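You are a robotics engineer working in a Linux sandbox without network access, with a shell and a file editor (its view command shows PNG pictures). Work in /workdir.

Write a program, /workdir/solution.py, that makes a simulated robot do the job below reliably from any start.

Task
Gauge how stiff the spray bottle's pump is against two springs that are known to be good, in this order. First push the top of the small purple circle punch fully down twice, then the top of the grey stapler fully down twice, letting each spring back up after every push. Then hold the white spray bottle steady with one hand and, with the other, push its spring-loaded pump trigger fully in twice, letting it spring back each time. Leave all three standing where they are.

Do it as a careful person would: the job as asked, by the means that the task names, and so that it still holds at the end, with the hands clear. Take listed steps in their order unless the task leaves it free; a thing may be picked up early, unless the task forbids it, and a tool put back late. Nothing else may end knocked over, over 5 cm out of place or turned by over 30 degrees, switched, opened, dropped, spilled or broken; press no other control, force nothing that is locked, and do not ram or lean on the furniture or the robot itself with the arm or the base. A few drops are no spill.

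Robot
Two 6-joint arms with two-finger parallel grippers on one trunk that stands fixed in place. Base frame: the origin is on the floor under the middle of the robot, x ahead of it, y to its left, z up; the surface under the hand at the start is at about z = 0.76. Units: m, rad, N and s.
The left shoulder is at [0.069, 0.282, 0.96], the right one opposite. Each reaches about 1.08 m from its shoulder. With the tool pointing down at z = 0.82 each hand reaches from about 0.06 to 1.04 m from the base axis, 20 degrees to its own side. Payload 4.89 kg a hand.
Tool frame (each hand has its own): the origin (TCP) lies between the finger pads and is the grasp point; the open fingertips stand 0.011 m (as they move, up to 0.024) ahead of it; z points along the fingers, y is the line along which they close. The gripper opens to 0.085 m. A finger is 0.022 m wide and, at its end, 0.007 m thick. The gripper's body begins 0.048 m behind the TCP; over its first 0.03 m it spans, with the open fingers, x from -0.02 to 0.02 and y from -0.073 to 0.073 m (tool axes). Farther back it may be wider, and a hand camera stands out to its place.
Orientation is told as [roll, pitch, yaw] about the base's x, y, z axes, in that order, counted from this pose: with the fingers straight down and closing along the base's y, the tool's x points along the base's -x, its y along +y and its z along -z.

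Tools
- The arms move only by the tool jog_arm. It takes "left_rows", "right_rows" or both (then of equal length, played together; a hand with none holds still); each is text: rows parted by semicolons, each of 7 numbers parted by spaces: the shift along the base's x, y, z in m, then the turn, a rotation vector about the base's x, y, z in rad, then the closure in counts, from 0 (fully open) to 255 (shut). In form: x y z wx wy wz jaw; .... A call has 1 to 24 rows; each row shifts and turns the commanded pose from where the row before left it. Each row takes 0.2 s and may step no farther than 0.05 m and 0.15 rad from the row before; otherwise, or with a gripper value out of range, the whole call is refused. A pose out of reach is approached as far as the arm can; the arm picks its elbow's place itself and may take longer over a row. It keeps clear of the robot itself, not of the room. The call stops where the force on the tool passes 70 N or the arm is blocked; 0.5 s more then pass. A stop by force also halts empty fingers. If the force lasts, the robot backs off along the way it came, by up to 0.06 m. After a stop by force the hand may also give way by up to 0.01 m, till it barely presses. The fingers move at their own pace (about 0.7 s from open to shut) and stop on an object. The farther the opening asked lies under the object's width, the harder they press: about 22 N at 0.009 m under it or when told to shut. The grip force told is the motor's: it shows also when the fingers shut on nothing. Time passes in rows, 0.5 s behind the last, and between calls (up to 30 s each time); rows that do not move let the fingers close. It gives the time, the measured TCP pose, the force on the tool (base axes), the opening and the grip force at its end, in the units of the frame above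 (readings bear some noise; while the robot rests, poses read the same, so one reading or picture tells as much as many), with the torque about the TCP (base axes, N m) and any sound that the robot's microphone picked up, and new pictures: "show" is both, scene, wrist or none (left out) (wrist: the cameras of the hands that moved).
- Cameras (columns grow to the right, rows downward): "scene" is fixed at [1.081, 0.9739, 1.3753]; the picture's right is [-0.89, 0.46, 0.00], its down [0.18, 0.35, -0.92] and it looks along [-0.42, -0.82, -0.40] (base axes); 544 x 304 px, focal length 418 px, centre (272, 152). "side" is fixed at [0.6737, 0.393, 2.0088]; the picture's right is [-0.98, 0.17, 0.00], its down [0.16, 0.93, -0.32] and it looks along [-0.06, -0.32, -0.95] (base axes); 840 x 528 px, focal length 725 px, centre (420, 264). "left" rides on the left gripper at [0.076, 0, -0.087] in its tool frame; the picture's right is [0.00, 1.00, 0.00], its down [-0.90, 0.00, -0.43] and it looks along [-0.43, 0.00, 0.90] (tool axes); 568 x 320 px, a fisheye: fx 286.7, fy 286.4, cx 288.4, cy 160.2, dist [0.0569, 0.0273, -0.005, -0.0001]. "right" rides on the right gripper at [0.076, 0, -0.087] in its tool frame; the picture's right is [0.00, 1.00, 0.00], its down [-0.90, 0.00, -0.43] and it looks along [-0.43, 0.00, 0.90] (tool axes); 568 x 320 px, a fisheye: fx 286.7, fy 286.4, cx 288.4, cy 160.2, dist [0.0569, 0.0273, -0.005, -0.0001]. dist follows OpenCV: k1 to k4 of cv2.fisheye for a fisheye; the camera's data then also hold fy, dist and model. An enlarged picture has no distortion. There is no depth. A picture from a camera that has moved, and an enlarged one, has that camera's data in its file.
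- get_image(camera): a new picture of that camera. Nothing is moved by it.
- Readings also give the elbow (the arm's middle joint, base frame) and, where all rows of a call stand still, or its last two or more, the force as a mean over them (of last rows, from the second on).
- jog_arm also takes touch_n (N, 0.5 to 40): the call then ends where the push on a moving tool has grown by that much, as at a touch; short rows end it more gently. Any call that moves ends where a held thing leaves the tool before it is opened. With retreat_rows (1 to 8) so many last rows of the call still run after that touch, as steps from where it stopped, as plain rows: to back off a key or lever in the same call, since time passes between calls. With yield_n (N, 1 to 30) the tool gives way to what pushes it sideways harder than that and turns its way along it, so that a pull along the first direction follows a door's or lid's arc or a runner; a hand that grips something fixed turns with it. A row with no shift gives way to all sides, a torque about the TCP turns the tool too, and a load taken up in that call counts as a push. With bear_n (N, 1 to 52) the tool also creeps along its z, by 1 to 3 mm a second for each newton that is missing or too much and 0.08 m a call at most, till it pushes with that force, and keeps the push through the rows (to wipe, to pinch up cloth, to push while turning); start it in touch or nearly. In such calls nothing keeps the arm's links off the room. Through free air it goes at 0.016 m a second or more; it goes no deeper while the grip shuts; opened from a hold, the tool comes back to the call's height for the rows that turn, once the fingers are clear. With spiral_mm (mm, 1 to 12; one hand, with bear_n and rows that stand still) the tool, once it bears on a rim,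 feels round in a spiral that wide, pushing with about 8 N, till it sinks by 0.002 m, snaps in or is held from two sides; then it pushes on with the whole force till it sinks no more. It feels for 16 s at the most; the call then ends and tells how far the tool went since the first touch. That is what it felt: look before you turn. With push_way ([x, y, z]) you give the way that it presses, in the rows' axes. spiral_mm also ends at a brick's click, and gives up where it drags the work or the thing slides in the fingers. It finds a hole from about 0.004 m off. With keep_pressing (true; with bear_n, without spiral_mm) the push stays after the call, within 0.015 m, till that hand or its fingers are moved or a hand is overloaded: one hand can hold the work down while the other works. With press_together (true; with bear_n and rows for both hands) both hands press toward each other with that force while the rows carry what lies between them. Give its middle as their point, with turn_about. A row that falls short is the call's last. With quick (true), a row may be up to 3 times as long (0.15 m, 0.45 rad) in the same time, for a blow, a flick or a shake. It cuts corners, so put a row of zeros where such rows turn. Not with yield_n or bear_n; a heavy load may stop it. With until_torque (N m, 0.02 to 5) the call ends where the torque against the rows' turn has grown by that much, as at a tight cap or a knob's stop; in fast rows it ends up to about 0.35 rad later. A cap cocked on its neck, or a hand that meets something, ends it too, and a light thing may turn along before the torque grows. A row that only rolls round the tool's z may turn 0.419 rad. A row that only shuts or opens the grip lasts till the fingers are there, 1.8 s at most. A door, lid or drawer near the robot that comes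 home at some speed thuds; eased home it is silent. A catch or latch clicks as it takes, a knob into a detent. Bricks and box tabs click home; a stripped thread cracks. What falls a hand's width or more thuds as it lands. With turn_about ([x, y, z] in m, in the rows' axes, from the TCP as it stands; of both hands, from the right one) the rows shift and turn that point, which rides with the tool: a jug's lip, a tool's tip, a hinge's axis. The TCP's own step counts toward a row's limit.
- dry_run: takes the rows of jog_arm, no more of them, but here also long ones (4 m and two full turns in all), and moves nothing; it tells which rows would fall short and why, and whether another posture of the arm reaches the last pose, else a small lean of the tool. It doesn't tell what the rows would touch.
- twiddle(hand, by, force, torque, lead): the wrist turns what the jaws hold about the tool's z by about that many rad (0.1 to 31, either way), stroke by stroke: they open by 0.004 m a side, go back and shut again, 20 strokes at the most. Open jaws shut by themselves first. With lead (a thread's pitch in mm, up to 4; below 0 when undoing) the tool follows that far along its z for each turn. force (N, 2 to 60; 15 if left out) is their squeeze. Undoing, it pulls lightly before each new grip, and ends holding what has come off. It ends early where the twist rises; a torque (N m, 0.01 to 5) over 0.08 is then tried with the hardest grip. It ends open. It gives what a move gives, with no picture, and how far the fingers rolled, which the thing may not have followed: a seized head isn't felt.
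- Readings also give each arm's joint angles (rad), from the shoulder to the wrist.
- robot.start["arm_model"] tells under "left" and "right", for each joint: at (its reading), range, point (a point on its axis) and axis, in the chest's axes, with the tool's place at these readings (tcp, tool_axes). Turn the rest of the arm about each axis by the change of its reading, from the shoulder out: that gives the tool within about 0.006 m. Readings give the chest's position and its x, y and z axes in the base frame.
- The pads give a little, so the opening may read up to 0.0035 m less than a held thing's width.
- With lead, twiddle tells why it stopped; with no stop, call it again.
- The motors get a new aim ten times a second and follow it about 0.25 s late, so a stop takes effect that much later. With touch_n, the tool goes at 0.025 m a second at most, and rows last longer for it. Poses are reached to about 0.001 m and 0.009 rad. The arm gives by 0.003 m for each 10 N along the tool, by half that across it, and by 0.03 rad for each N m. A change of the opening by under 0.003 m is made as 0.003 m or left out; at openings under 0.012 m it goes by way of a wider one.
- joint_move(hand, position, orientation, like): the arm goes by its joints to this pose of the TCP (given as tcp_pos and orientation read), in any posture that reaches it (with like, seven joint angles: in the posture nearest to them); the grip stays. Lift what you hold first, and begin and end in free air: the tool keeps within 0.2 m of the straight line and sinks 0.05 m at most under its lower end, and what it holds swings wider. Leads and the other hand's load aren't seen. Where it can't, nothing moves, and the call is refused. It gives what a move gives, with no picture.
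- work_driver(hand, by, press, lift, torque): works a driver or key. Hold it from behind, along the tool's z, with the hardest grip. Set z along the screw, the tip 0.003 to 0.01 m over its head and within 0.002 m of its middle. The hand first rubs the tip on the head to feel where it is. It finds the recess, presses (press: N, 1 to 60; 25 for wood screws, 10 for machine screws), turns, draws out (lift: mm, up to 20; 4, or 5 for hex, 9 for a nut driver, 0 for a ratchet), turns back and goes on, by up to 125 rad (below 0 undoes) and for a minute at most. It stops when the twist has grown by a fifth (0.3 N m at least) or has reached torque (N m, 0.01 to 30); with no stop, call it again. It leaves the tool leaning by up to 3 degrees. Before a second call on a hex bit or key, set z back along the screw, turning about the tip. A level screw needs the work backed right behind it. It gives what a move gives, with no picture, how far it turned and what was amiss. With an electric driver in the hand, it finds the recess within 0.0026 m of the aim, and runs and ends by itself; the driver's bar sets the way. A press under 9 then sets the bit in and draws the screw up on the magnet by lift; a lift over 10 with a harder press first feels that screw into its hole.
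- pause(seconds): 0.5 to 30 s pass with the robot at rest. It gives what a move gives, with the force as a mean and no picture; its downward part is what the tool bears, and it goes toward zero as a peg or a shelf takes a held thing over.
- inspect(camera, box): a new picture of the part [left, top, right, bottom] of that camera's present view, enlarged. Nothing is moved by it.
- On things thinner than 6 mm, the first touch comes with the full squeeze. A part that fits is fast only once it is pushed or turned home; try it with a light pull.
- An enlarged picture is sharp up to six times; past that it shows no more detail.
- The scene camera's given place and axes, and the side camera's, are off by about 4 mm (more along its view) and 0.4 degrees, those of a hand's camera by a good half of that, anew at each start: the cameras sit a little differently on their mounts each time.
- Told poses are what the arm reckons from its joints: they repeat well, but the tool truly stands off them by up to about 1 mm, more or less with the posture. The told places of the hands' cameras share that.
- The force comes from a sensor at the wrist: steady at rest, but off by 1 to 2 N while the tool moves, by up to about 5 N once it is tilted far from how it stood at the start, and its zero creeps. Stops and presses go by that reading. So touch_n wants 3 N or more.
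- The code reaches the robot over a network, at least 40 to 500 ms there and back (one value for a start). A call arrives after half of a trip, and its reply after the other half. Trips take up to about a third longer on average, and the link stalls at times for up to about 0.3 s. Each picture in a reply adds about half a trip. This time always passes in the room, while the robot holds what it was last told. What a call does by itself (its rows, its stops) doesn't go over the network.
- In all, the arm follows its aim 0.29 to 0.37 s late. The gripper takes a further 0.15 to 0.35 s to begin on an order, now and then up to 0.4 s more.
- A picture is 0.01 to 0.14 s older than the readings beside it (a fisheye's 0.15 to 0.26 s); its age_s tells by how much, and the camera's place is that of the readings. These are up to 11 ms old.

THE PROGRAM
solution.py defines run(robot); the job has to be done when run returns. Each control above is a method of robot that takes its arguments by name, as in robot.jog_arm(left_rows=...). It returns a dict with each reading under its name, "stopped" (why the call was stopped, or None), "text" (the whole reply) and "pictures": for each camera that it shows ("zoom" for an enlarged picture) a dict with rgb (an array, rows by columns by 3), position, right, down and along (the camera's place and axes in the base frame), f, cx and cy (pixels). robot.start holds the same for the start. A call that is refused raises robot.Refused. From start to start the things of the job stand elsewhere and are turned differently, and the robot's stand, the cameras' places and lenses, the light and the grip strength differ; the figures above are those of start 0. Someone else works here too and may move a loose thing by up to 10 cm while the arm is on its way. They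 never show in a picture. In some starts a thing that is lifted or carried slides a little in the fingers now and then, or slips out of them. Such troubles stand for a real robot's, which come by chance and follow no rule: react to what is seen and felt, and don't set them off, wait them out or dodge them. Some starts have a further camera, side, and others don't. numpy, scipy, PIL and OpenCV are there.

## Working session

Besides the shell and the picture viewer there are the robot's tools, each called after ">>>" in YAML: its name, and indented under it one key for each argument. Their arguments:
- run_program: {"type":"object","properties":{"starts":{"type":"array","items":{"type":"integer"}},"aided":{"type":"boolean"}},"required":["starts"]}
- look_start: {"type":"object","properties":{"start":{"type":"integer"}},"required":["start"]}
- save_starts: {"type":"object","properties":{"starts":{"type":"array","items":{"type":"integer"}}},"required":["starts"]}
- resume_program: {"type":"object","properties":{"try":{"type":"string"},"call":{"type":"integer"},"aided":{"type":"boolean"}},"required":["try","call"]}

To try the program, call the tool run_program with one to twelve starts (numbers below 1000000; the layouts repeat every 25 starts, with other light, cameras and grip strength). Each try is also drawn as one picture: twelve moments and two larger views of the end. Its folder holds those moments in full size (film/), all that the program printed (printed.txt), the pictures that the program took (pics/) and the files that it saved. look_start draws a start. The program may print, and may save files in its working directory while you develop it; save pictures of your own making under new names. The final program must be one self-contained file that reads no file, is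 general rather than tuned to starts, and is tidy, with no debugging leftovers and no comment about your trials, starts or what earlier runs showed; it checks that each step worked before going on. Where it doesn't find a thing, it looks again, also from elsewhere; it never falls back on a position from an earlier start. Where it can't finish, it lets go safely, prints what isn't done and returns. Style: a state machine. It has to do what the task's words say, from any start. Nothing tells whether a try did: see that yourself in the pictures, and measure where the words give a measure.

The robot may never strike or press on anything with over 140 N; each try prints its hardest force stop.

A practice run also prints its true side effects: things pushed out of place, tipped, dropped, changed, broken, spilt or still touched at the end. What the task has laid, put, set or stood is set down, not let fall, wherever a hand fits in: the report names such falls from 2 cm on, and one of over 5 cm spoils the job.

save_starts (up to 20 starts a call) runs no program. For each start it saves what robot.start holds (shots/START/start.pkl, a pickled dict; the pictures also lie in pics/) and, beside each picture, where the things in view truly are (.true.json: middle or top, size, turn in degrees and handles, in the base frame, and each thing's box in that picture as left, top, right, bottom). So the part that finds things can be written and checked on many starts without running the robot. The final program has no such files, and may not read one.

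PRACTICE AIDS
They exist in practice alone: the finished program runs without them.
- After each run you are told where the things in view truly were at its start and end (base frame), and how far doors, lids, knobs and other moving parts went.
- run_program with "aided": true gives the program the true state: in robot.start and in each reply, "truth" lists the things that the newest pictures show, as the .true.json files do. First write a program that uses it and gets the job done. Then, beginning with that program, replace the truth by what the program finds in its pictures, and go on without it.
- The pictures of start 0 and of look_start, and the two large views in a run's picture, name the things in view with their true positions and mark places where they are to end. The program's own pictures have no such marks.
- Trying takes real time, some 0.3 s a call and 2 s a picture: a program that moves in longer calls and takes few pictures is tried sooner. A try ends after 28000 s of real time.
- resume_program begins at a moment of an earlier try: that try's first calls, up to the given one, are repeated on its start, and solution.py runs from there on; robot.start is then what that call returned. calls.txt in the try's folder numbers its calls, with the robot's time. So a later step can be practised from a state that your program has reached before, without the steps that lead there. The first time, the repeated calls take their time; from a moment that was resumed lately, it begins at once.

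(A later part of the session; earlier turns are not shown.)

```bash
cd /workdir/dev; cat p1_geom.py p2_things.py p3_arm.py
```

```text
"""Gauge a spray bottle's pump against a circle punch and a stapler.

The three things are found by fitting shape models to the camera pictures. Hand poses and
paths come from a kinematic model of both arms. Each push goes in small steps until the
spring's end stop is felt. The class Job holds the state machine.

Units are m, rad and N; poses are 4 x 4 matrices in the robot's base frame.
"""
from dataclasses import dataclass, replace
from itertools import product

import cv2
import numpy as np
from scipy import ndimage
from scipy.sparse.csgraph import dijkstra
from scipy.spatial import ConvexHull
from scipy.spatial.distance import cdist
from scipy.spatial.transform import Rotation

TABLE_Z = 0.76
CLUTTER_Z = TABLE_Z + 0.10      # the low things on the table all stay under this height
HANDS = ("left", "right")
OTHER = {"left": "right", "right": "left"}
X, Y, Z = np.eye(3)
OPEN, SHUT = 0.085, 0.0         # gripper openings
PUSH_STEP, PUSH_LIMIT = 0.0017, 36.0


class Trouble(Exception):
    """A step did not work."""


# ---------------------------------------------------------------------------- geometry

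def make_pose(position, axes=np.eye(3)):
    pose = np.eye(4)
    pose[:3, :3], pose[:3, 3] = axes, position
    return pose


def shifted(pose, shift):
    return make_pose(pose[:3, 3] + shift, pose[:3, :3])


def transform(pose, points):
    return points @ pose[:3, :3].T + pose[:3, 3]


def table_pose(place):
    """Pose of a thing that stands on the table at (x, y, yaw)."""
    return make_pose([place[0], place[1], TABLE_Z], Rotation.from_rotvec(place[2] * Z).as_matrix())


def tool_axes(heading, pitch, roll=0.0):
    """Axes of a tool that points along heading, pitch below level, and is rolled (degrees)."""
    turn = Rotation.from_euler("ZYZ", [heading, pitch - 90, roll], degrees=True)
    return turn.as_matrix() @ np.diag([-1.0, 1.0, -1.0])


def step_between(start, end):
    """Shift and rotation vector that lead from one pose to another."""
    turn = Rotation.from_matrix(end[:3, :3] @ start[:3, :3].T).as_rotvec()
    return np.r_[end[:3, 3] - start[:3, 3], turn]


def wrapped(angle):
    return (angle + np.pi) % (2 * np.pi) - np.pi


def place_change(old, new):
    """Distance and angle between two places (x, y, yaw)."""
    return np.hypot(*(new[:2] - old[:2])), abs(wrapped(new[2] - old[2]))


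def dot(a, b):
    return np.sum(a * b, axis=-1)


# ---------------------------------------------------------------------------- the things

class Part:
    """A convex piece of a thing, with its colour. Corners are given in mm."""

    def __init__(self, name, colour, corners):
        self.name, self.colour = name, colour
        self.corners = np.array(corners, float) / 1000
        self.planes = np.unique(ConvexHull(self.corners).equations.round(5), axis=0)

    def distance(self, points):
        """Distance of points from the part; it errs on the short side near edges."""
        return (points @ self.planes[:, :3].T + self.planes[:, 3]).max(axis=-1)

    def ray_depth(self, origin, rays):
        """How far each ray goes before it enters the part (inf if it misses)."""
        slope = rays @ self.planes[:, :3].T
        slope[slope == 0] = 1e-12
        depth = -(self.planes[:, :3] @ origin + self.planes[:, 3]) / slope
        enter = np.where(slope < 0, depth, -np.inf).max(axis=1)
        leave = np.where(slope > 0, depth, np.inf).min(axis=1)
        return np.where((enter < leave) & (enter > 0), enter, np.inf)


def prism(half_width, outline):
    """Corners of a side outline [(x, z), ...] drawn out along y."""
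    return [(x, y, z) for x, z in outline for y in (-half_width, half_width)]


def rings(*sections, x=0.0):
    """Corners of level ellipses [(z, half length, half width), ...] stacked over (x, 0)."""
    return [(x + a * np.cos(t), b * np.sin(t), z)
            for z, a, b in sections for t in np.arange(16) * np.pi / 8]


@dataclass(eq=False)
class Thing:
    """Shape and spring of a thing. Its x points to the lever's free end or along the nozzle."""
    name: str
    parts: list
    colours: dict           # weight of each colour in the fit
    good_match: float       # a weaker match with a picture is not believed
    top: float              # height of what shows from above
    push_point: np.ndarray
    push_way: np.ndarray
    stroke: float           # rough travel of the push point
    least_force: float      # a smaller force is not taken for its spring

    @property
    def corners(self):
        return np.vstack([part.corners for part in self.parts])


PUNCH = Thing(
    name="circle punch",
    parts=[
        Part("base", "purple", prism(25.5, [(-47, 0), (-5, 0), (-5, 28), (-47, 28)])),
        Part("die", "mixed", prism(27, [(-5, 0), (49, 0), (49, 24), (-5, 24)])),
        Part("lever", "purple", prism(25, [(-47, 37), (66, 37), (66, 46), (-47, 46)])),
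        Part("disc", "pale", rings((44, 13.5, 13.5), (46.3, 13.5, 13.5), x=34)),
    ],
    colours={"purple": 0.75, "pale": 0.25}, good_match=0.52, top=0.046,
    push_point=np.array([0.034, 0.0, 0.046]), push_way=-Z, stroke=0.0105, least_force=3.0)

STAPLER = Thing(
    name="stapler",
    parts=[
        Part("base", "dark", prism(19, [(-75, 0), (75, 0), (75, 9), (-75, 9)])),
        Part("anvil", "mixed", prism(13, [(34, 9), (70, 9), (70, 11), (34, 11)])),
        Part("arm", "pale", prism(17.5, [(-68, 27), (54, 44), (54, 54), (-68, 37)])
             + prism(10, [(-75, 31), (69, 47), (58, 59), (30, 58), (-20, 52), (-66, 42)])),
    ],
    colours={"pale": 1.0}, good_match=0.58, top=0.048,
    push_point=np.array([0.043, 0.0, 0.059]), push_way=-Z, stroke=0.015, least_force=1.5)

BOTTLE = Thing(
    name="spray bottle",
    parts=[
        Part("body", "pale", rings((2, 54, 29), (92, 56, 30.5), (108, 54, 30), (178, 14.5, 14))),
        Part("label", "mixed", np.clip(rings((8, 56, 31), (94, 57, 31.5)), -44, [44, 44, 94])),
        Part("neck", "pale", rings((178, 13.5, 13.5), (207, 13.5, 13.5))),
        Part("collar", "green", rings((207, 15.5, 15.5), (227.5, 15.5, 15.5))),
        Part("stem", "green", rings((227.5, 11, 11), (239, 11, 11))),
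        Part("head", "pale", prism(12, [(-33, 257), (-26, 267), (45.5, 268), (45.5, 249),
                                        (10, 239), (-36, 238)])),
        Part("beak", "pale", prism(11, [(-38, 230), (-35, 226), (-17, 238), (-33, 257)])),
        Part("nozzle", "green", prism(7.5, [(45.5, 252), (59, 252), (59, 267), (45.5, 267)])),
        Part("trigger", "green", prism(7, [(32, 246), (41, 248), (47.5, 220), (40, 220)])),
        Part("trigger", "green", prism(7, [(40, 220), (47.5, 220), (45, 200), (38, 200)])),
    ],
    colours={"green": 0.5, "pale": 0.5}, good_match=0.48, top=0.264,
    push_point=np.array([0.047, 0.0, 0.214]), push_way=-X, stroke=0.0115, least_force=3.0)

THINGS = (PUNCH, STAPLER, BOTTLE)


# ---------------------------------------------------------------------------- the arms

FINGERTIP = 0.024               # how far the shut fingertips stand ahead of the TCP


def hand_balls(opening):
    """Balls (x, y, z, radius) in the tool frame that cover a hand; the fingers come first."""
    gap = 500 * opening
    back = 13 * (opening / OPEN) ** 3
    balls = []
    for side in (-1, 1):
        balls += [(x, side * (gap + out), z - back, radius) for x in (-5, 5)
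                  for out, z, radius in ((1, 18, 6.5), (6, 9, 7.5), (6, -1, 7.5), (6, -11, 7.5))]
        balls += [(0, side * y, z, radius) for y, z, radius in (
            (gap + 8, -25 - back, 15), (gap + 22, -30 - back, 15), (20 + gap / 4, -48, 20),
            (37 + 0.6 * gap, -47 - 1.3 * back, 17), (54 + gap / 5, -65 - 1.5 * back, 17),
            (24, -82, 26))]
    balls += [(0, 0, -68, 22), (81, 0, -100, 24), (55, 0, -116, 12), (-41, 0, -103, 27),
              (0, 0, -122, 44), (0, 0, -155, 43), (0, 0, -190, 44)]
    return np.array(balls) / 1000


class Arm:
    """Kinematics of one arm, elbow up, on stacks of joint vectors or poses."""

    UPPER_ARM = slice(0, 10)    # index ranges in the result of balls()
    FOREARM = slice(10, 22)
    HAND = slice(32, None)
    FINGERS = slice(32, 61)

    def __init__(self, hand, start):
        model = start["arm_model"][hand]
        point, axis = np.array(model["point"]), np.array(model["axis"])
        in_plane = point - np.outer(point @ axis[1], axis[1])
        self.side = 1 if hand == "left" else -1
        self.base = point[0] + start["chest position"]
        self.upper = np.linalg.norm(in_plane[3] - in_plane[1])
        self.fore = np.linalg.norm(in_plane[4] - in_plane[3])
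        self.offset = abs((point[5] - point[0]) @ axis[1])
        self.wrist = abs((point[6] - point[5]) @ axis[5])
        self.tool = abs((model["tcp"] - point[5]) @ axis[6])
        limits = np.delete(np.array(model["range"]), 2, axis=0) + [0.06, -0.06]
        limits[2, 0] = 0.15                         # not quite stretched
        limits[4] = 0.28, np.pi - 0.28              # clear of the wrist's singular poses
        self.low, self.high = limits.T

    def allows(self, joints):
        return np.all((joints >= self.low) & (joints <= self.high), axis=-1)

    def chain(self, joints):
        """Elbow, the three wrist points, the inward hinge direction and the tool poses."""
        q = np.atleast_2d(joints).T[:, :, None]
        heading, lean = -self.side * q[0], q[1] + q[2] - q[3]
        swing, roll = self.side * (q[4] - np.pi / 2), -self.side * q[5]
        out = X * np.cos(heading) + Y * np.sin(heading)
        across = Y * np.cos(heading) - X * np.sin(heading)
        link = out * np.cos(lean) - Z * np.sin(lean)
        down = -Z * np.cos(lean) - out * np.sin(lean)
        elbow = self.base + self.upper * (out * np.sin(q[1]) + Z * np.cos(q[1]))
        wrist1 = elbow + self.fore * (out * np.sin(q[1] + q[2]) + Z * np.cos(q[1] + q[2]))
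        wrist2 = wrist1 - self.side * self.offset * across
        wrist3 = wrist2 + self.wrist * link
        level = across * np.cos(swing) - down * np.sin(swing)
        poses = np.tile(np.eye(4), (len(elbow), 1, 1))
        poses[:, :3, 0] = level * np.sin(roll) - link * np.cos(roll)
        poses[:, :3, 1] = level * np.cos(roll) + link * np.sin(roll)
        poses[:, :3, 2] = down * np.cos(swing) + across * np.sin(swing)
        poses[:, :3, 3] = wrist3 + self.tool * poses[:, :3, 2]
        return elbow, wrist1, wrist2, wrist3, -self.side * across, poses

    def forward(self, joints):
        return self.chain(joints)[-1]

    def inverse(self, poses):
        """Joint vectors for tool poses; a pose out of reach gives a stretched elbow."""
        tool_x, tool_z = poses[..., :3, 0], poses[..., :3, 2]
        centre = poses[..., :3, 3] - self.tool * tool_z - self.base
        sidestep = np.arcsin(np.minimum(self.offset / np.hypot(centre[..., 0], centre[..., 1]), 1))
        heading = (np.arctan2(centre[..., 1], centre[..., 0]) + self.side * sidestep)[..., None]
        out = X * np.cos(heading) + Y * np.sin(heading)
        across = Y * np.cos(heading) - X * np.sin(heading)
        swing = np.arcsin(np.clip(dot(tool_z, across), -1, 1))
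        lean = np.arctan2(-dot(tool_z, out), -tool_z[..., 2])
        link = out * np.cos(lean)[..., None] - Z * np.sin(lean)[..., None]
        wrist = centre - self.wrist * link
        far, high = dot(wrist, out), wrist[..., 2]
        cosine = (far**2 + high**2 - self.upper**2 - self.fore**2) / (2 * self.upper * self.fore)
        elbow = np.arccos(np.clip(cosine, -1, 1))
        shoulder = np.arctan2(far, high) - np.arctan2(self.fore * np.sin(elbow),
                                                      self.upper + self.fore * np.cos(elbow))
        roll = np.arctan2(dot(tool_x, np.cross(link, tool_z)), -dot(tool_x, link))
        return np.stack([-self.side * heading[..., 0], shoulder, elbow, shoulder + elbow - lean,
                         np.pi / 2 + self.side * swing, -self.side * roll], axis=-1)

    def balls(self, joints, opening):
        """Balls that cover the arm: their centres for each joint vector, and their radii."""
        elbow, wrist1, wrist2, wrist3, inward, poses = self.chain(joints)
        link, tool_z = (wrist3 - wrist2) / self.wrist, poses[:, :3, 2]
        limbs = [(self.base + 0 * inward, self.base + 0.14 * inward, 2, 0.075),
                 (self.base + 0.138 * inward, elbow + 0.138 * inward, 8, 0.064),
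                 (elbow + 0.15 * inward, elbow, 3, 0.066),
                 (elbow + 0.007 * inward, wrist1 + 0.007 * inward, 9, 0.05),
                 (wrist1 - 0.02 * inward, wrist2, 4, 0.048),
                 (wrist2 - 0.02 * link, wrist3, 4, 0.048),
                 (wrist3 - 0.02 * tool_z, wrist3 + 0.02 * tool_z, 2, 0.048)]
        hand = hand_balls(opening)
        centres = [np.linspace(a, b, count, axis=1) for a, b, count, _ in limbs]
        centres.append(hand[:, :3] @ poses[:, :3, :3].transpose(0, 2, 1) + poses[:, None, :3, 3])
        radii = [np.full(count, radius) for _, _, count, radius in limbs] + [hand[:, 3]]
        return np.concatenate(centres, axis=1), np.concatenate(radii)


def ball_gaps(centres, radii, other_centres, other_radii):
    """Least gap between each of several sets of balls and one other set."""
    gaps = (cdist(centres.reshape(-1, 3), other_centres) - other_radii).min(axis=1)
    return (gaps.reshape(centres.shape[:2]) - radii).min(axis=1)


def clearance(arm, joints, opening, bottle, other=None, low=False, spare=None):
    """Least gap of an arm to the table's things, the bottle, the trunk, itself and other balls.

    With low, the fingers may go down to the table; spare names a part of the bottle to ignore.
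    """
    centres, radii = arm.balls(joints, opening)
    floor = np.full(len(radii), CLUTTER_Z)
    floor[Arm.UPPER_ARM] = -np.inf
    if low:
        floor[Arm.FINGERS] = TABLE_Z
    floor = floor + 0.7 * np.maximum(centres[..., 0] - 0.95, 0)     # taller things at the back
    to_post = np.hypot(centres[..., 0] + 0.08, centres[..., 1]) - 0.045
    gaps = np.minimum(centres[..., 2] - floor, to_post)
    local = transform(np.linalg.inv(table_pose(bottle)), centres)
    near = (np.hypot(local[..., 0], local[..., 1]) < 0.2) & (local[..., 2] < 0.4)
    for part in BOTTLE.parts:
        if part.name != spare:
            gaps[near] = np.minimum(gaps[near], part.distance(local[near]))
    gaps = (gaps - radii).min(axis=1)
    for limb in (Arm.UPPER_ARM, Arm.FOREARM):
        apart = np.linalg.norm(centres[:, Arm.HAND, None] - centres[:, None, limb], axis=-1)
        gaps = np.minimum(gaps, (apart - radii[Arm.HAND, None] - radii[limb]).min(axis=(1, 2)))
    return gaps if other is None else np.minimum(gaps, ball_gaps(centres, radii, *other))


def joint_line(arm, start, end, shift=0.035, turn=0.11):
    """Joint vectors along a straight line, spaced by at most this shift and turn of the tool."""
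    poses = arm.forward(np.linspace(start, end, 11))
    steps = np.array([step_between(a, b) for a, b in zip(poses, poses[1:])])
    count = 10 * max(np.linalg.norm(steps[:, :3], axis=1).max() / shift,
                     np.linalg.norm(steps[:, 3:], axis=1).max() / turn)
    return np.linspace(start, end, int(count) + 2)


def plan_path(arm, start, goal, gap_at, rng):
    """Corner points of a short joint path that keeps clear, from a lazily checked road map."""
    ends = np.array([start, goal])
    end_gaps, end_points = gap_at(ends), arm.forward(ends)[:, :3, 3]

    def is_clear(joints):
        away = cdist(arm.forward(joints)[:, :3, 3], end_points)
        wanted = np.minimum((end_gaps - 0.003 + 0.1 * away).min(axis=1), 0.04)
        return gap_at(joints) > wanted

    if is_clear(joint_line(arm, start, goal, 0.015, 0.06)).all():
        return [goal]
    for spread in (0.15, 0.3, 0.5):
        blend = np.clip(rng.uniform(-0.4, 1.4, (250, 1)), 0, 1)
        nodes = start + blend * (goal - start) + rng.normal(0, spread, (250, 6))
        nodes[:, 1] -= spread * 0.8                 # favour a raised arm
        nodes = nodes[arm.allows(nodes)]
        nodes = np.vstack([ends, nodes[is_clear(nodes)]])
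        lengths = cdist(nodes, nodes, w=[1, 1, 0.5, 0.2, 0.2, 0.05]) + 0.05
        checked = set()
        for _ in range(250):
            _, before = dijkstra(lengths, indices=0, return_predecessors=True)
            if before[1] < 0:
                break
            route = [1]
            while route[0] != 0:
                route.insert(0, before[route[0]])
            for a, b in zip(route, route[1:]):
                if (a, b) not in checked:
                    if not is_clear(joint_line(arm, nodes[a], nodes[b], 0.015, 0.06)).all():
                        lengths[a, b] = lengths[b, a] = 0
                        break
                    checked.add((a, b))
            else:
                return list(nodes[route[1:]])
    raise Trouble("no clear path for the arm")
```

```bash
cd /workdir/dev; cat p4_plan.py p5_see.py
```

```text
# ---------------------------------------------------------------------------- hand poses

ROLLS = (-165, -135, -90, -45, 0, 45, 90, 135, 165)
HEAD_WIDTH = 0.024


@dataclass(eq=False)
class Stance:
    """How a hand meets a thing: tool poses in the thing's frame, in the order of approach."""
    hand: str
    poses: np.ndarray
    cost: float
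    opening: float = SHUT
    joints: np.ndarray = None


def touching_pose(thing, axes):
    """Tool pose in a thing's frame where the shut fingers just touch its push point."""
    corners = np.array([(x, side * y, z) for x in (-0.011, 0.011) for side in (-1, 1)
                        for y, z in ((0.006, FINGERTIP), (0.012, 0.015), (0.012, 0.0))]) @ axes.T
    lead = corners @ thing.push_way
    spot = np.average(corners, axis=0, weights=np.exp(lead / 0.005))
    spot += thing.push_way * (lead.max() - spot @ thing.push_way)
    return make_pose(thing.push_point - spot, axes)


def top_stances(hand, thing):
    """Ways to push a lever from above; poses: high, hovering, ready, pushed."""
    leans = [(0, 0)] + list(product(range(0, 360, 45), (12, 24, 36)))
    for (heading, lean), roll in product(leans, range(0, 360, 45)):
        touch = touching_pose(thing, tool_axes(heading, 90 - lean, roll))
        shifts = (0.24 * Z, 0.07 * Z, 0.008 * Z, -thing.stroke * Z)
        cost = (lean / 20) ** 2 + 0.15 * touch[1, 1] ** 2   # best with the fingertips crosswise
        yield Stance(hand, np.array([shifted(touch, s) for s in shifts]), cost)


def trigger_stances(hand):
    """Ways to push the trigger, from the front or the side; poses: away, ready, pushed."""
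    for aside, pitch, roll in product(np.arange(-105, 106, 7.5), (18, 24, 32, 42, 54), ROLLS):
        axes = tool_axes(180 + aside, pitch, roll)
        touch = touching_pose(BOTTLE, axes)
        shifts = (0.02 * X - 0.07 * axes[:, 2], 0.012 * X, -(BOTTLE.stroke + 0.003) * X)
        cost = (aside / 70) ** 2 + ((pitch - 24) / 40) ** 2 + 0.3 * (roll % 90 == 45)
        yield Stance(hand, np.array([shifted(touch, s) for s in shifts]), cost)


def hold_stances(hand):
    """Ways to hold the bottle by the flat sides of its head; poses: away, near, holding."""
    for pitch, roll in product((18, 24, 32, 45, 60, 75, 90, 100), (0, 180)):
        axes = tool_axes(0, pitch, roll)
        grip = make_pose([-0.010, 0, 0.258], axes)
        poses = np.array([shifted(grip, -back * axes[:, 2]) for back in (0.13, 0.055, 0)])
        yield Stance(hand, poses, ((pitch - 75) / 70) ** 2, OPEN)


def tightness(gaps, roomy):
    """Cost of small gaps: none from roomy on, endless where it is too tight."""
    return np.where(gaps > 0.15 * roomy, 3 * np.maximum(1 - gaps / roomy, 0) ** 2, np.inf)


class Planner:
    """Chooses stances. The higher its variety, the more it strays from its first choice."""

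    def __init__(self, arms, rng):
        self.arms, self.rng = arms, rng
        self.variety = 0.0

    def workable(self, stances, place, bottle, roomy, low=False, spare=None):
        """Those of one hand's stances that it can take at this place, rated, best first."""
        stances = list(stances)
        arm = self.arms[stances[0].hand]
        joints = arm.inverse(table_pose(place) @ np.array([stance.poses for stance in stances]))
        found = []
        for stance, q in zip(stances, joints):
            if not arm.allows(q).all() or np.abs(np.diff(q, axis=0)).max() > 1.2:
                continue
            way_in = np.vstack([q[:-1], (q[0] + q[1]) / 2])
            gap = min(clearance(arm, way_in, stance.opening, bottle, low=low).min() + 0.004,
                      clearance(arm, q[-1], stance.opening, bottle, low=low, spare=spare)[0])
            stretch = max(0.6 - q[:, 2].min(), 0) / 0.45
            swing = max(np.abs(q[:, 4] - np.pi / 2).max() - 0.9, 0) / 0.5
            cost = (stance.cost + tightness(gap, roomy) + stretch**2 + swing**2
                    + 0.03 * q[-1, 5] ** 2 + self.variety * self.rng.random())
            if np.isfinite(cost):
                found.append(replace(stance, cost=cost, joints=q))
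        return sorted(found, key=lambda stance: stance.cost)

    def top_push(self, thing, place, bottle):
        """The best stance of either hand for pushing a lever down."""
        stances = [stance for hand in HANDS for stance in
                   self.workable(top_stances(hand, thing), place, bottle, 0.035, low=True)]
        if not stances:
            raise Trouble(f"no hand can get at the {thing.name}")
        return min(stances, key=lambda stance: stance.cost + 0.3 * (stance.hand == "right"))

    def holds(self, hand, place):
        return self.workable(hold_stances(hand), place, place, 0.015)

    def pumping(self, place):
        """The best stances for holding the bottle and for pushing its trigger, or None."""
        best_cost, best = np.inf, None
        for holder, pusher in OTHER.items():
            pushes = self.workable(trigger_stances(pusher), place, place, 0.012, spare="trigger")
            if not pushes:
                continue
            pushes = pushes[:250]
            push_balls = self.arms[pusher].balls(np.vstack([push.joints for push in pushes]), SHUT)
            push_costs = np.array([push.cost for push in pushes])
            for hold in self.holds(holder, place):
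                if hold.cost + push_costs[0] >= best_cost:
                    break
                centres, radii = self.arms[holder].balls(hold.joints[-1], HEAD_WIDTH)
                gaps = ball_gaps(*push_balls, centres[0], radii).reshape(len(pushes), -1)
                costs = hold.cost + push_costs + tightness(gaps.min(axis=1), 0.03)
                if costs.min() < best_cost:
                    best_cost, best = costs.min(), (hold, pushes[costs.argmin()])
        return best

    def carrying(self, start, end):
        """The best stance for holding the bottle at one place that also serves at another."""
        choices = [(there.cost, hold) for hand in HANDS for hold in self.holds(hand, start)
                   for there in self.workable([hold], end, end, 0.015)
                   if abs(there.joints[-1, 5] - hold.joints[-1, 5]) < 2.6]
        return min(choices, key=lambda choice: choice[0])[1] if choices else None

    def nearer_place(self, places):
        """A spot close to an awkwardly placed bottle where both hands can work on it."""
        start = places[BOTTLE]
        way = places[PUNCH][:2] - start[:2]         # the strip up to the punch is free
        room = max(np.linalg.norm(way) - 0.18, 0)
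        far_arm = max((arm.base[:2] - start[:2] for arm in self.arms.values()), key=np.linalg.norm)
        facing = wrapped(np.arctan2(far_arm[1], far_arm[0]) - start[2])
        for size in range(1, 8):
            shift = min(0.03 * size, room) * way / np.linalg.norm(way)
            place = start + np.r_[shift, np.clip(facing, -0.3 * size, 0.3 * size)]
            pair = self.pumping(place)
            easy = pair and pair[0].cost + pair[1].cost < 2.5 + self.variety
            if easy and self.carrying(start, place):
                return place
        raise Trouble("the hands cannot both get at the spray bottle")


# ---------------------------------------------------------------------------- seeing

TABLE_AREA = ((0.30, -0.72), (0.92, 0.60))      # opposite corners of the table within reach
ENOUGH_SEEN = 0.55
# Stages of a fit: width of the edges, steps tried to each side, and the sizes of those steps.
FIT_STAGES = ((0.007, 2, (0.005, 0.002)), (0.004, 2, (0.0015,)), (0.003, 1, (0.001, 0.001, 0.0004)))


def ramp(values, low, high):
    return np.clip((values - low) / (high - low), 0, 1)


def crisp(strength):
    """1 within a patch of some strength and 0 outside, with the step halfway up its edge."""
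    return ramp(strength / np.maximum(ndimage.maximum_filter(strength, 5), 1), 0.3, 0.7)


def colour_maps(rgb):
    """For each colour, one or more maps of how far each pixel has it, from 0 to 1.

    Pale is white or light grey. Its second map leaves out the brightest whites, so that a
    pale thing also stands out against paper.
    """
    rgb = cv2.GaussianBlur(rgb.astype(np.float32), (0, 0), 0.6)
    least, most = rgb.min(axis=2), rgb.max(axis=2)
    whites = rgb[(least > 90) & (least > 0.75 * most) & (most < 250)]
    if len(whites) > 200:
        rgb = rgb / np.median(whites / whites.mean(axis=1, keepdims=True), axis=0)
    red, green, blue = rgb.transpose(2, 0, 1)
    least, most = rgb.min(axis=2), rgb.max(axis=2) + 12
    greenness, purpleness = green - np.maximum(red, blue), np.minimum(red, blue) - green
    pale = crisp(least - 10) * ramp(least, 35, 75) * ramp(least / most, 0.58, 0.72)
    return {"green": [crisp(greenness) * ramp(greenness / most, 0.04, 0.14)],
            "purple": [crisp(purpleness + 5) * ramp(purpleness / most, 0.01, 0.09)
                       * ramp((red - blue) / most, -0.2, -0.05)],
            "pale": [pale, pale * ramp(least / max(np.percentile(least, 98), 1), 0.76, 0.64)]}


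class View:
    """A hand camera's picture as colour maps, and the balls of the arms that may hide things."""

    def __init__(self, picture, centres, radii):
        self.picture = picture
        self.maps = colour_maps(picture["rgb"])
        self.eye = np.array(picture["position"])
        self.axes = np.array([picture["right"], picture["down"], picture["along"]])
        outside = np.linalg.norm(centres - self.eye, axis=1) > radii + 0.005
        self.centres, self.radii = centres[outside] - self.eye, radii[outside]

    def pixels(self, points):
        """Rows and columns at which points show in the fisheye picture."""
        x, y, z = np.moveaxis((points - self.eye) @ self.axes.T, -1, 0)
        off_axis = np.hypot(x, y) + 1e-9
        angle = np.arctan2(off_axis, z)
        bent = angle * np.polyval([*self.picture["dist"][::-1], 1], angle**2) / off_axis
        return np.array([self.picture["cy"] + self.picture["fy"] * y * bent - 0.5,
                         self.picture["cx"] + self.picture["f"] * x * bent - 0.5])

    def sample(self, colour, points):
        """The values at these points in each of a colour's maps."""
        pixels = self.pixels(points)
        return np.array([ndimage.map_coordinates(each, pixels, order=1)
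                         for each in self.maps[colour]])

    def shows(self, points):
        """Which points lie within the picture and not behind the robot."""
        pixels = self.pixels(points).T
        size = np.array(self.picture["rgb"].shape[:2])
        within = np.all((pixels > 3) & (pixels < size - 4), axis=1)
        rays = points - self.eye
        square = dot(rays, rays)[:, None]
        ahead = rays @ self.centres.T
        share = np.clip(ahead / square, 0, 1)
        miss = share**2 * square - 2 * share * ahead + dot(self.centres, self.centres)
        return within & np.all(miss > self.radii**2, axis=1)


def cast_rays(parts, eye, rays):
    """The colour that each ray meets ('mixed' or 'nothing' too), and how far it goes."""
    depths = np.array([part.ray_depth(eye, rays.reshape(-1, 3)) for part in parts])
    depth = depths.min(axis=0)
    colours = np.array([part.colour for part in parts])[depths.argmin(axis=0)]
    colours = np.where(np.isfinite(depth), colours, "nothing")
    return colours.reshape(rays.shape[:-1]), depth.reshape(rays.shape[:-1])


def edge_weights(colours, colour, width):
    """Weights that are positive just inside a colour's outline and negative just outside."""
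    inside = ndimage.binary_opening(colours == colour).astype(float)     # no slivers
    outside = ((colours != colour) & (colours != "mixed")).astype(float)
    near_outside, near_inside = (ndimage.gaussian_filter(mask, width) for mask in (outside, inside))
    return inside * np.minimum(near_outside, 0.15) - outside * np.minimum(near_inside, 0.15)


def balanced(weights):
    """Weights scaled so that the positive ones add up to 1 and the negative ones to -1."""
    inner, outer = np.maximum(weights, 0), np.maximum(-weights, 0)
    return inner / max(inner.sum(), 1e-9) - outer / max(outer.sum(), 1e-9)


class Template:
    """Points on both sides of a thing's colour edges, as one view would show it at a place."""

    def __init__(self, view, thing, place, blur, bottle=None):
        to_thing = np.linalg.inv(table_pose(place))
        eye = transform(to_thing, view.eye)
        aim = thing.top * Z - eye
        distance = np.linalg.norm(aim)
        frame = Rotation.align_vectors([aim], [Z])[0].as_matrix()
        corners = (thing.corners - eye) @ frame
        corners = corners[:, :2] / np.maximum(corners[:, 2:], 0.03)
        cell = blur / 2 / distance
        low, high = corners.min(axis=0) - 5 * cell, corners.max(axis=0) + 5 * cell
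        columns, rows = np.meshgrid(*(np.arange(a, b, cell) for a, b in zip(low, high)))
        rays = np.stack([columns, rows, np.ones_like(rows)], axis=-1) @ frame.T
        colours, depth = cast_rays(thing.parts, eye, rays)
        self.view, self.edges, whole, shown = view, [], 1e-9, 0.0
        for colour, share in thing.colours.items():
            weights = edge_weights(colours, colour, 2)
            edge = np.abs(weights) > 0.03
            if not edge.any():
                continue
            share *= min((weights > 0.03).sum() * (blur / 0.02) ** 2, 1)    # specks count less
            nearest = ndimage.distance_transform_edt(colours != colour, return_distances=False,
                                                     return_indices=True)
            points = eye + rays[edge] * depth[tuple(nearest[:, edge])][:, None]
            seen = self.unhidden(transform(table_pose(place), points), bottle)
            weights = weights[edge] * np.where(np.abs(points[:, 0]) > 0.055, 4, 1)  # ends tell most
            self.edges.append((colour, points[seen], share * seen.mean() * balanced(weights[seen])))
            whole, shown = whole + share, shown + share * seen.mean()
        self.seen, self.total_weight = shown / whole, max(shown, 1e-9)

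    def unhidden(self, points, bottle):
        seen = self.view.shows(points)
        if bottle is not None and seen.any():
            to_bottle = np.linalg.inv(table_pose(bottle))
            eye = transform(to_bottle, self.view.eye)
            seen &= cast_rays(BOTTLE.parts, eye, transform(to_bottle, points) - eye)[1] > 1
        return seen

    def match(self, places):
        """How well the picture agrees with the thing standing at each of these places, up to 1."""
        x, y, yaw = places.T[:, :, None]
        total = np.zeros(len(places))
        for colour, (along, across, up), weights in ((c, p.T, w) for c, p, w in self.edges):
            points = np.stack([x + along * np.cos(yaw) - across * np.sin(yaw),
                               y + along * np.sin(yaw) + across * np.cos(yaw),
                               TABLE_Z + up + 0 * x], axis=-1)
            total += (self.view.sample(colour, points) @ weights).max(axis=0)
        return total / self.total_weight


@dataclass
class Sighting:
    """Where a view shows a thing, how well it matches there, and what share of it is in view."""
    place: np.ndarray
    match: float
    seen: float
    distance: float


def fit(view, thing, place, bottle=None):
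    """The best match for a thing within about 15 mm and 15 degrees of a place."""
    distance = np.linalg.norm(view.eye - [*place[:2], TABLE_Z + thing.top])
    for blur, span, steps in FIT_STAGES:
        template = Template(view, thing, place, max(blur, blur * distance / 0.45), bottle)
        if template.seen < 0.2:
            return Sighting(place, 0.0, template.seen, distance)
        offsets = np.array(sorted(product(range(-span, span + 1), repeat=3), key=np.linalg.norm))
        for step in steps:
            places = place + offsets * step * [1, 1, 18]
            matches = template.match(places)
            place = places[matches.argmax()]
    return Sighting(place, matches.max(), template.seen, distance)


def likely_places(view, thing, area, count, cell=0.003):
    """Places where the picture, laid flat at the thing's height, looks most like its top."""
    x, y = np.meshgrid(*(np.arange(low, high, cell) for low, high in zip(*area)), indexing="ij")
    level = np.stack([x, y, np.full_like(x, TABLE_Z + thing.top)], axis=-1)
    flat = {colour: view.sample(colour, level) for colour in thing.colours}
    ticks = np.arange(-30, 31) * cell
    rays = np.stack([*np.meshgrid(ticks, ticks, indexing="ij"), -np.ones((61, 61))], axis=-1)
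    upper = [part for part in thing.parts if part.corners[:, 2].max() > thing.top - 0.01]
    colours, _ = cast_rays(upper, (thing.top + 1) * Z, rays)
    kernels = {colour: share * balanced(edge_weights(colours, colour, 2.5))
               for colour, share in thing.colours.items()}
    yaws = np.arange(0, 360, 10)
    scores = np.zeros((len(yaws), *x.shape), np.float32)
    for (score, yaw), (colour, kernel) in product(zip(scores, yaws), kernels.items()):
        turned = ndimage.rotate(kernel, yaw, reshape=False, order=1)
        score += np.max([cv2.filter2D(each, -1, turned) for each in flat[colour]], axis=0)
    highest = ndimage.maximum_filter(scores, (7, 11, 11), mode=("wrap", "nearest", "nearest"))
    peaks = np.argwhere((scores == highest) & (scores > 0.25))
    peaks = peaks[np.argsort(-scores[tuple(peaks.T)])[:count]]
    return [np.array([x[i, j], y[i, j], np.radians(yaws[k])]) for k, i, j in peaks]


def search(views, thing, bottle, last=None):
    """The place where the views together show a thing best, or None.

    The bottle's place tells what it hides. With last, only the region round that place is
    searched, and the thing is taken to face the same way unless it clearly doesn't.
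    """
    def convincing(sighting):
        return sighting.match > thing.good_match and sighting.seen > ENOUGH_SEEN

    best_rank, best = 0.0, None
    for view in views:
        if last is None:
            seeds = likely_places(view, thing, TABLE_AREA, 24)
        else:
            seeds = [last] + likely_places(view, thing, (last[:2] - 0.17, last[:2] + 0.17), 4)
        for seed in seeds:
            first = fit(view, thing, seed, bottle)
            if not convincing(first):
                continue
            sightings = [first if other is view else fit(other, thing, first.place, bottle)
                         for other in views]
            weights = ramp(np.array([sighting.seen for sighting in sightings]), 0.3, 1.0)
            total = weights @ [sighting.match for sighting in sightings]
            rank = total / (weights.sum() + 0.2)        # two views count for more than one
            if last is not None and place_change(last, first.place)[1] < 1.0:
                rank += 0.1
            LOG.append((total / weights.sum(), sightings, rank))  #DBG
            if rank > best_rank and total / weights.sum() > thing.good_match - 0.08:
                nearest = min(filter(convincing, sightings), key=lambda sighting: sighting.distance)
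                best_rank, best = rank, nearest.place
    return best


LOG = []  #DBG
```

```bash
cd /workdir/dev; cat p6_rig.py p7_job.py
```

```text
# ---------------------------------------------------------------------------- the robot

def rows_text(steps, opening):
    jaw = round(255 * (1 - opening / OPEN))
    return ";".join(" ".join(f"{value:.5f}" for value in step) + f" {jaw}" for step in steps)


class Rig:
    """The robot's controls and its latest readings."""

    def __init__(self, robot):
        self.robot = robot
        self.readings = dict(robot.start)
        self.arms = {hand: Arm(hand, robot.start) for hand in HANDS}
        self.opening = dict.fromkeys(HANDS, OPEN)
        self.rng = np.random.default_rng(0)

    def pose(self, hand):
        turn = Rotation.from_euler("xyz", self.readings[f"{hand}_orientation"]).as_matrix()
        return make_pose(self.readings[f"{hand}_tcp_pos"], turn @ tool_axes(0, 90))

    def joints(self, hand):
        return self.arms[hand].inverse(self.pose(hand))

    def width(self, hand):
        return self.readings[f"{hand}_grip_width"]

    def force(self, hand):
        """The force on a tool, as a mean where the last call gave one."""
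        return np.array(self.readings.get(f"{hand}_mean force", self.readings[f"{hand}_ft_force"]))

    def balls(self, hand):
        centres, radii = self.arms[hand].balls(self.joints(hand), min(self.width(hand), OPEN))
        return centres[0], radii

    def jog(self, steps, **options):
        """Play steps {hand: rows}; tells why the motion stopped early, or None."""
        for first in range(0, len(next(iter(steps.values()))), 24):
            rows = {f"{hand}_rows": rows_text(own[first:first + 24], self.opening[hand])
                    for hand, own in steps.items()}
            reply = self.robot.jog_arm(**rows, **options)
            self.take_readings(reply)
            if reply["stopped"]:
                return reply["stopped"]
        return None

    def take_readings(self, reply):
        self.readings = {name: value for name, value in self.readings.items() if "mean" not in name}
        self.readings.update(reply)

    def rest(self):
        self.take_readings(self.robot.pause(seconds=0.6))

    def set_opening(self, hand, opening):
        """Open or shut a hand, and wait for its fingers."""
        if opening != self.opening[hand]:
            self.opening[hand] = opening
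            self.jog({hand: np.zeros((7, 6))})
        if self.width(hand) < opening - 0.01:
            self.jog({hand: np.zeros((7, 6))})
        if self.width(hand) < opening - 0.01:
            raise Trouble(f"the {hand} hand does not open")

    def glide(self, hand, target, pace=0.025, **options):
        """Move a hand straight to a pose, by pace per row, and check that it got there."""
        for _ in range(3):
            step = step_between(self.pose(hand), target)
            shift, turn = np.linalg.norm(step[:3]), np.linalg.norm(step[3:])
            if shift < 0.0015 and turn < 0.015:
                return
            count = int(max(shift / pace, turn / (4 * pace))) + 1
            if self.jog({hand: np.tile(step / count, (count, 1))}, **options):
                raise Trouble(f"the {hand} hand met something on its way")
        step = step_between(self.pose(hand), target)
        if np.linalg.norm(step[:3]) > 0.005 or np.linalg.norm(step[3:]) > 0.04:
            raise Trouble(f"the {hand} hand did not reach its pose")

    def travel(self, hand, target, bottle):
        """Move a hand to a pose on a path clear of the bottle and of the other arm."""
        arm, other = self.arms[hand], self.balls(OTHER[hand])

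        def gap_at(joints):
            return clearance(arm, joints, self.opening[hand], bottle, other)

        goal = arm.inverse(target)
        if not arm.allows(goal) or gap_at(goal)[0] < 0:
            raise Trouble(f"the {hand} hand's goal is blocked")
        for corner in plan_path(arm, self.joints(hand), goal, gap_at, self.rng):
            poses = arm.forward(joint_line(arm, self.joints(hand), corner))
            if self.jog({hand: [step_between(a, b) for a, b in zip(poses, poses[1:])]}):
                raise Trouble(f"the {hand} arm was stopped on its way")
            if np.linalg.norm(step_between(self.pose(hand), poses[-1])[:3]) > 0.02:
                raise Trouble(f"the {hand} arm fell short on its way")
        self.glide(hand, target)

    def views(self):
        """New pictures from both hands' cameras."""
        centres, radii = (np.concatenate(pair) for pair in zip(*map(self.balls, HANDS)))
        return [View(self.robot.get_image(camera=hand)["pictures"][hand], centres, radii)
                for hand in HANDS]


# ---------------------------------------------------------------------------- pushing a spring

@dataclass
class Push:
    """What one full push felt like."""
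    travel: float
    end_force: float
    stiffness: float


def read_push(thing, depths, forces):
    """The Push that these readings show, or None while the end stop has not been felt.

    The stop shows as a steep rise of the force. So does the start of a preloaded spring,
    which is why a good part of the stroke must already have been made under load.
    """
    depths, forces = np.array(depths), np.array(forces)
    at_stop = np.argmax(depths > depths[-1] - 0.001)
    loaded = np.argmax(depths > depths[-1] - 0.7 * thing.stroke)
    if at_stop - loaded < 2 or forces[-1] - forces[at_stop] < 5.0:
        return None
    spring = slice(loaded, at_stop)
    load = np.median(forces[spring])
    if load < thing.least_force or forces[loaded + 1] < 0.35 * load:
        return None
    free = np.flatnonzero(forces < 0.3 * load)[-1]
    slope, offset = np.polyfit(depths[spring], forces[spring], 1)
    return Push(depths[-1] - depths[free:free + 2].mean(), offset + slope * depths[-1], slope)


def push_spring(rig, thing, hand, way, reach, holder=None):
    """Push along way in small steps up to the end stop, then go back the same way.

    A holding hand leans against the push so that what it holds stays still, and the depth
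    is counted from that hand. Gives the Push, or None, and whether the fingers came free.
    """
    hands = [hand, holder] if holder else [hand]
    rig.rest()
    zero, origin = rig.force(hand), {each: rig.pose(each) for each in hands}
    tip_at_start = transform(origin[hand], FINGERTIP * Z)
    made = {each: [] for each in hands}
    depths, forces, push = [0.0], [0.0], None
    while push is None and depths[-1] < reach and forces[-1] < PUSH_LIMIT and len(depths) < 50:
        made[hand].append(np.r_[PUSH_STEP * way, 0, 0, 0])
        if holder:
            drift = step_between(rig.pose(holder), origin[holder])
            made[holder].append(np.r_[0.8 * np.clip(drift[:2], -0.002, 0.002), 0, 0, 0, 0])
        if rig.jog({each: [made[each][-1], *np.zeros((2, 6))] for each in hands}):
            raise Trouble(f"the {hand} hand was stopped while pushing")
        tip = transform(rig.pose(hand), FINGERTIP * Z)
        if holder:
            tip = transform(origin[holder] @ np.linalg.inv(rig.pose(holder)), tip)
        depths.append((tip - tip_at_start) @ way)
        forces.append((zero - rig.force(hand)) @ way)
        push = read_push(thing, depths, forces)
    rig.jog({each: -np.array(made[each][::-1]) for each in hands})
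    rig.rest()
    DBG('depth',np.round(np.array(depths)*1000,1).tolist()); DBG('force',np.round(forces,1).tolist())  #DBG
    if holder: DBG('holder made',np.round(np.sum(made[holder],0)[:3]*1000,1),'drift',np.round(drift*1000,1))  #DBG
    return push, abs((zero - rig.force(hand)) @ way) < 2.0


# ---------------------------------------------------------------------------- the job

PUSHES_WANTED = 2
SETBACKS_ALLOWED = 10

# Where the hands look down from: (x, y, z, heading) for the left hand and for the right one.
LOOKOUTS = (((0.56, 0.20, 1.28, 0), (0.56, -0.28, 1.28, 0)),
            ((0.64, 0.08, 1.22, 20), (0.64, -0.44, 1.22, -20)),
            ((0.46, 0.32, 1.30, -20), (0.46, -0.12, 1.30, 20)))
# Where an idle hand waits, from near to far; the left hand's places are mirrored.
WAITING_PLACES = ((0.52, -0.42, 1.30, 0), (0.45, -0.62, 1.32, 0), (0.30, -0.78, 1.32, -30))


def overhead_pose(x, y, z, heading):
    return make_pose([x, y, z], tool_axes(heading, 90))


class Job:
    """The state machine. Each state is a method that does one step and returns the next state."""

    def __init__(self, robot):
        self.rig = Rig(robot)
        self.arms = self.rig.arms
        self.planner = Planner(self.arms, self.rig.rng)
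        self.places = {}                                # thing: (x, y, yaw)
        self.pushes = {thing: [] for thing in THINGS}
        self.way_out = {hand: [] for hand in HANDS}     # poses that a hand came in by
        self.holder = None
        self.trigger_stance = None
        self.bottle_home = None                         # set while the bottle stands elsewhere
        self.setbacks = 0
        self.checked = False

    def run(self):
        state = self.lift_hands
        while state:
            try:
                DBG('STATE',state.__name__,self.rig.readings['clock'])  #DBG
                state = state()
            except (Trouble, self.rig.robot.Refused) as trouble:
                print(f"{state.__name__}: {trouble}")
                self.setbacks += 1
                if state == self.give_up:
                    state = None
                else:
                    state = self.recover if self.setbacks <= SETBACKS_ALLOWED else self.give_up
        self.report()

    # States

    def lift_hands(self):
        """Go straight up, over the height of the bottle."""
        for hand in HANDS:
            pose = self.rig.pose(hand)
            self.rig.glide(hand, shifted(pose, max(1.16 - pose[2, 3], 0) * Z))
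        return self.survey

    def survey(self):
        self.find_things()
        return self.choose_step

    def choose_step(self):
        for thing, state in ((PUNCH, self.push_punch), (STAPLER, self.push_stapler),
                             (BOTTLE, self.hold_bottle)):
            if len(self.pushes[thing]) < PUSHES_WANTED:
                return state
        return self.final_check if self.bottle_home is None else self.put_bottle_back

    def push_punch(self):
        self.push_from_above(PUNCH)
        return self.choose_step

    def push_stapler(self):
        self.push_from_above(STAPLER)
        return self.choose_step

    def hold_bottle(self):
        pair = self.planner.pumping(self.places[BOTTLE])
        if pair is None:
            return self.fetch_bottle
        hold, self.trigger_stance = pair
        DBG('hold',hold,'push',self.trigger_stance)  #DBG
        self.grip_bottle(hold)
        return self.push_trigger

    def push_trigger(self):
        stance = self.trigger_stance
        away, ready, _ = table_pose(self.places[BOTTLE]) @ stance.poses
        self.rig.set_opening(stance.hand, SHUT)
        self.rig.travel(stance.hand, away, self.places[BOTTLE])
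        self.advance(stance.hand, ready)
        self.push_repeatedly(BOTTLE, stance)
        return self.let_go

    def let_go(self):
        self.withdraw()
        return self.choose_step

    def fetch_bottle(self):
        """Bring a bottle that one hand cannot reach just far enough in."""
        place = self.planner.nearer_place(self.places)
        self.carry_bottle(place)
        return self.survey

    def put_bottle_back(self):
        self.carry_bottle(self.bottle_home)
        self.find_things()
        shift, turn = place_change(self.bottle_home, self.places[BOTTLE])
        if shift > 0.025 or turn > 0.25:
            raise Trouble("the spray bottle is not yet back in its place")
        self.bottle_home = None
        return self.choose_step

    def final_check(self):
        """With both hands clear, see that all three things stand upright."""
        self.find_things()
        self.checked = True
        return None

    def recover(self):
        self.planner.variety = 0.25 * (self.setbacks - 1)
        self.withdraw()
        return self.survey

    def give_up(self):
        """Let go and clear the hands as far as that can still be done."""
        try:
            self.withdraw()
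        finally:
            self.release()
        self.go_to_lookout(LOOKOUTS[0])
        return None

    # Looking

    def go_to_lookout(self, lookout):
        bottle = self.places.get(BOTTLE, np.array([2.0, 0.0, 0.0]))
        goals = {hand: overhead_pose(*spot) for hand, spot in zip(HANDS, lookout)}

        def room_at_goal(hand):
            balls = self.arms[hand].balls(self.arms[hand].inverse(goals[hand]), OPEN)
            return ball_gaps(*balls, *self.rig.balls(OTHER[hand]))[0]

        for hand in sorted(HANDS, key=room_at_goal, reverse=True):
            self.rig.travel(hand, goals[hand], bottle)
            self.rig.set_opening(hand, OPEN)

    def locate(self, views, thing, last=None):
        return search(views, thing, None if thing is BOTTLE else self.places.get(BOTTLE), last)

    def find_things(self):
        """Look from one lookout after another until all three things have been seen."""
        missing = [BOTTLE, PUNCH, STAPLER]
        for turn in range(len(LOOKOUTS)):
            self.go_to_lookout(LOOKOUTS[(self.setbacks // 2 + turn) % len(LOOKOUTS)])
            views = self.rig.views()
            for thing in list(missing):
                place = self.locate(views, thing)
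                SEEN('find', views, thing, place, self)  #DBG
                if place is not None:
                    self.places[thing] = place
                    missing.remove(thing)
            if not missing:
                return
        raise Trouble("not found standing: " + ", ".join(thing.name for thing in missing))

    def look_again(self, target, last_look=False):
        """Make sure that the target and the tall bottle are where they were, and refine that.

        At the last look the hand may hide the target, and nothing is refined any more.
        """
        views = self.rig.views()
        for thing in dict.fromkeys([BOTTLE, target]):
            last = self.places[thing]
            place = self.locate(views, thing, last)
            SEEN('again', views, thing, place, self)  #DBG
            if place is None:
                in_view = any(Template(view, thing, last, 0.007).seen > 0.8 for view in views)
                if in_view or (thing is target and not last_look):
                    raise Trouble(f"the {thing.name} is not where it was")
                continue
            shift, turn = place_change(last, place)
            moved = shift > (0.012 if last_look and thing is target else 0.018) or turn > 0.15
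            if moved or (thing is target and not last_look):
                self.places[thing] = place
            if moved:
                raise Trouble(f"the {thing.name} has been moved")

    # Moving in and out

    def make_room(self, stance):
        """Take the idle hand out of the working arm's way."""
        idle = OTHER[stance.hand]
        working = self.arms[stance.hand].balls(stance.joints, stance.opening)
        arm, here = self.arms[idle], self.rig.pose(idle)
        waits = [overhead_pose(x, -arm.side * y, z, -arm.side * heading)
                 for x, y, z, heading in WAITING_PLACES]
        for pose in ([here] if here[2, 3] > 1.2 else []) + waits:
            centres, radii = arm.balls(arm.inverse(pose), OPEN)
            if ball_gaps(*working, centres[0], radii).min() > 0.09:
                break
        if pose is not here:
            self.rig.travel(idle, pose, self.places[BOTTLE])

    def advance(self, hand, target, careful=True):
        """A straight move towards a thing, noted so that the hand can go back the same way."""
        self.way_out[hand].append(self.rig.pose(hand))
        self.rig.glide(hand, target, **({"pace": 0.005, "touch_n": 8} if careful else {}))

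    def approach(self, thing, stance):
        """Go through a stance's first three poses, and look again at each of them."""
        hand = stance.hand
        self.make_room(stance)
        self.rig.set_opening(hand, stance.opening)
        self.rig.travel(hand, table_pose(self.places[thing]) @ stance.poses[0], self.places[BOTTLE])
        for stage in (1, 2):
            self.look_again(thing)
            target = table_pose(self.places[thing]) @ stance.poses[stage]
            self.advance(hand, target, careful=stage == 2)
        self.look_again(thing, last_look=True)

    def release(self):
        if self.holder:
            self.rig.set_opening(self.holder, OPEN)
            self.holder = None

    def withdraw(self):
        """Back both hands out the way they came; a holding hand lets go last."""
        for hand in sorted(HANDS, key=lambda each: each == self.holder):
            if hand == self.holder:
                self.release()
            while self.way_out[hand]:
                self.rig.glide(hand, self.way_out[hand].pop(), pace=0.015)

    # Working

    def push_from_above(self, thing):
        stance = self.planner.top_push(thing, self.places[thing], self.places[BOTTLE])
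        DBG('top',stance)  #DBG
        self.approach(thing, stance)
        self.push_repeatedly(thing, stance)
        self.withdraw()

    def push_repeatedly(self, thing, stance):
        way = table_pose(self.places[thing])[:3, :3] @ thing.push_way
        reach = np.linalg.norm(stance.poses[-1, :3, 3] - stance.poses[-2, :3, 3]) + 0.011
        while len(self.pushes[thing]) < PUSHES_WANTED:
            push, released = push_spring(self.rig, thing, stance.hand, way, reach, self.holder)
            if push is None:
                raise Trouble(f"the {thing.name} did not give and stop as a spring does")
            if self.holder:
                self.check_grip()
            self.pushes[thing].append(push)
            if not released:
                raise Trouble(f"the fingers did not come off the {thing.name}")

    def check_grip(self):
        if abs(self.rig.width(self.holder) - HEAD_WIDTH) > 0.005:
            raise Trouble("the fingers are not closed on the bottle's head")

    def grip_bottle(self, stance):
        hand = stance.hand
        self.approach(BOTTLE, stance)
        self.holder = hand
        self.rig.set_opening(hand, SHUT)
        self.rig.rest()
        DBG('grip',self.rig.width(hand),self.rig.readings[hand+'_finger_force'],self.rig.force(hand))  #DBG
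        self.check_grip()
        # The jaws have centred and squared the head, so they now tell where it is sideways.
        seen = self.places[BOTTLE]
        held = self.rig.pose(hand) @ np.linalg.inv(stance.poses[-1])
        yaw = np.arctan2(-held[0, 1], held[1, 1])
        across = np.array([-np.sin(yaw), np.cos(yaw)])
        offset = (self.rig.pose(hand)[:2, 3] - seen[:2]) @ across
        self.places[BOTTLE] = np.r_[seen[:2] + offset * across, yaw]

    def carry_bottle(self, place):
        """Lift the bottle a little, move it to a place and set it down there."""
        stance = self.planner.carrying(self.places[BOTTLE], place)
        if stance is None:
            raise Trouble("no hand can carry the spray bottle")
        hand = stance.hand
        self.grip_bottle(stance)
        if self.bottle_home is None:
            self.bottle_home = self.places[BOTTLE]
        start = self.rig.pose(hand)
        move = table_pose(place) @ np.linalg.inv(table_pose(self.places[BOTTLE]))
        try:
            self.rig.glide(hand, shifted(start, 0.006 * Z), pace=0.003)
            self.rig.glide(hand, shifted(move @ start, 0.006 * Z), pace=0.008)
        finally:
            here = self.rig.pose(hand)
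            drop = here[2, 3] - start[2, 3]
            self.rig.jog({hand: np.tile(np.r_[-drop / 6 * Z, 0, 0, 0], (6, 1))}, touch_n=8)
            moved = self.rig.pose(hand) @ np.linalg.inv(start)
            self.way_out[hand] = [moved @ pose for pose in self.way_out[hand]]
        self.places[BOTTLE] = place
        self.withdraw()

    def report(self):
        for thing in THINGS:
            pushes = self.pushes[thing]
            if pushes:
                travel, force, stiffness = np.mean(
                    [(push.travel, push.end_force, push.stiffness) for push in pushes], axis=0)
                print(f"{thing.name}: {len(pushes)} full pushes of {1000 * travel:.0f} mm, "
                      f"{force:.1f} N when fully in, {stiffness / 1000:.2f} N/mm")
            if len(pushes) < PUSHES_WANTED:
                print(f"Not done: {PUSHES_WANTED - len(pushes)} of the {thing.name}'s pushes.")
        if self.bottle_home is not None:
            print("Not done: the spray bottle is not back in its place.")
        if not self.checked:
            print("Not done: the last check that all three things stand upright.")


def run(robot):
    Job(robot).run()
```

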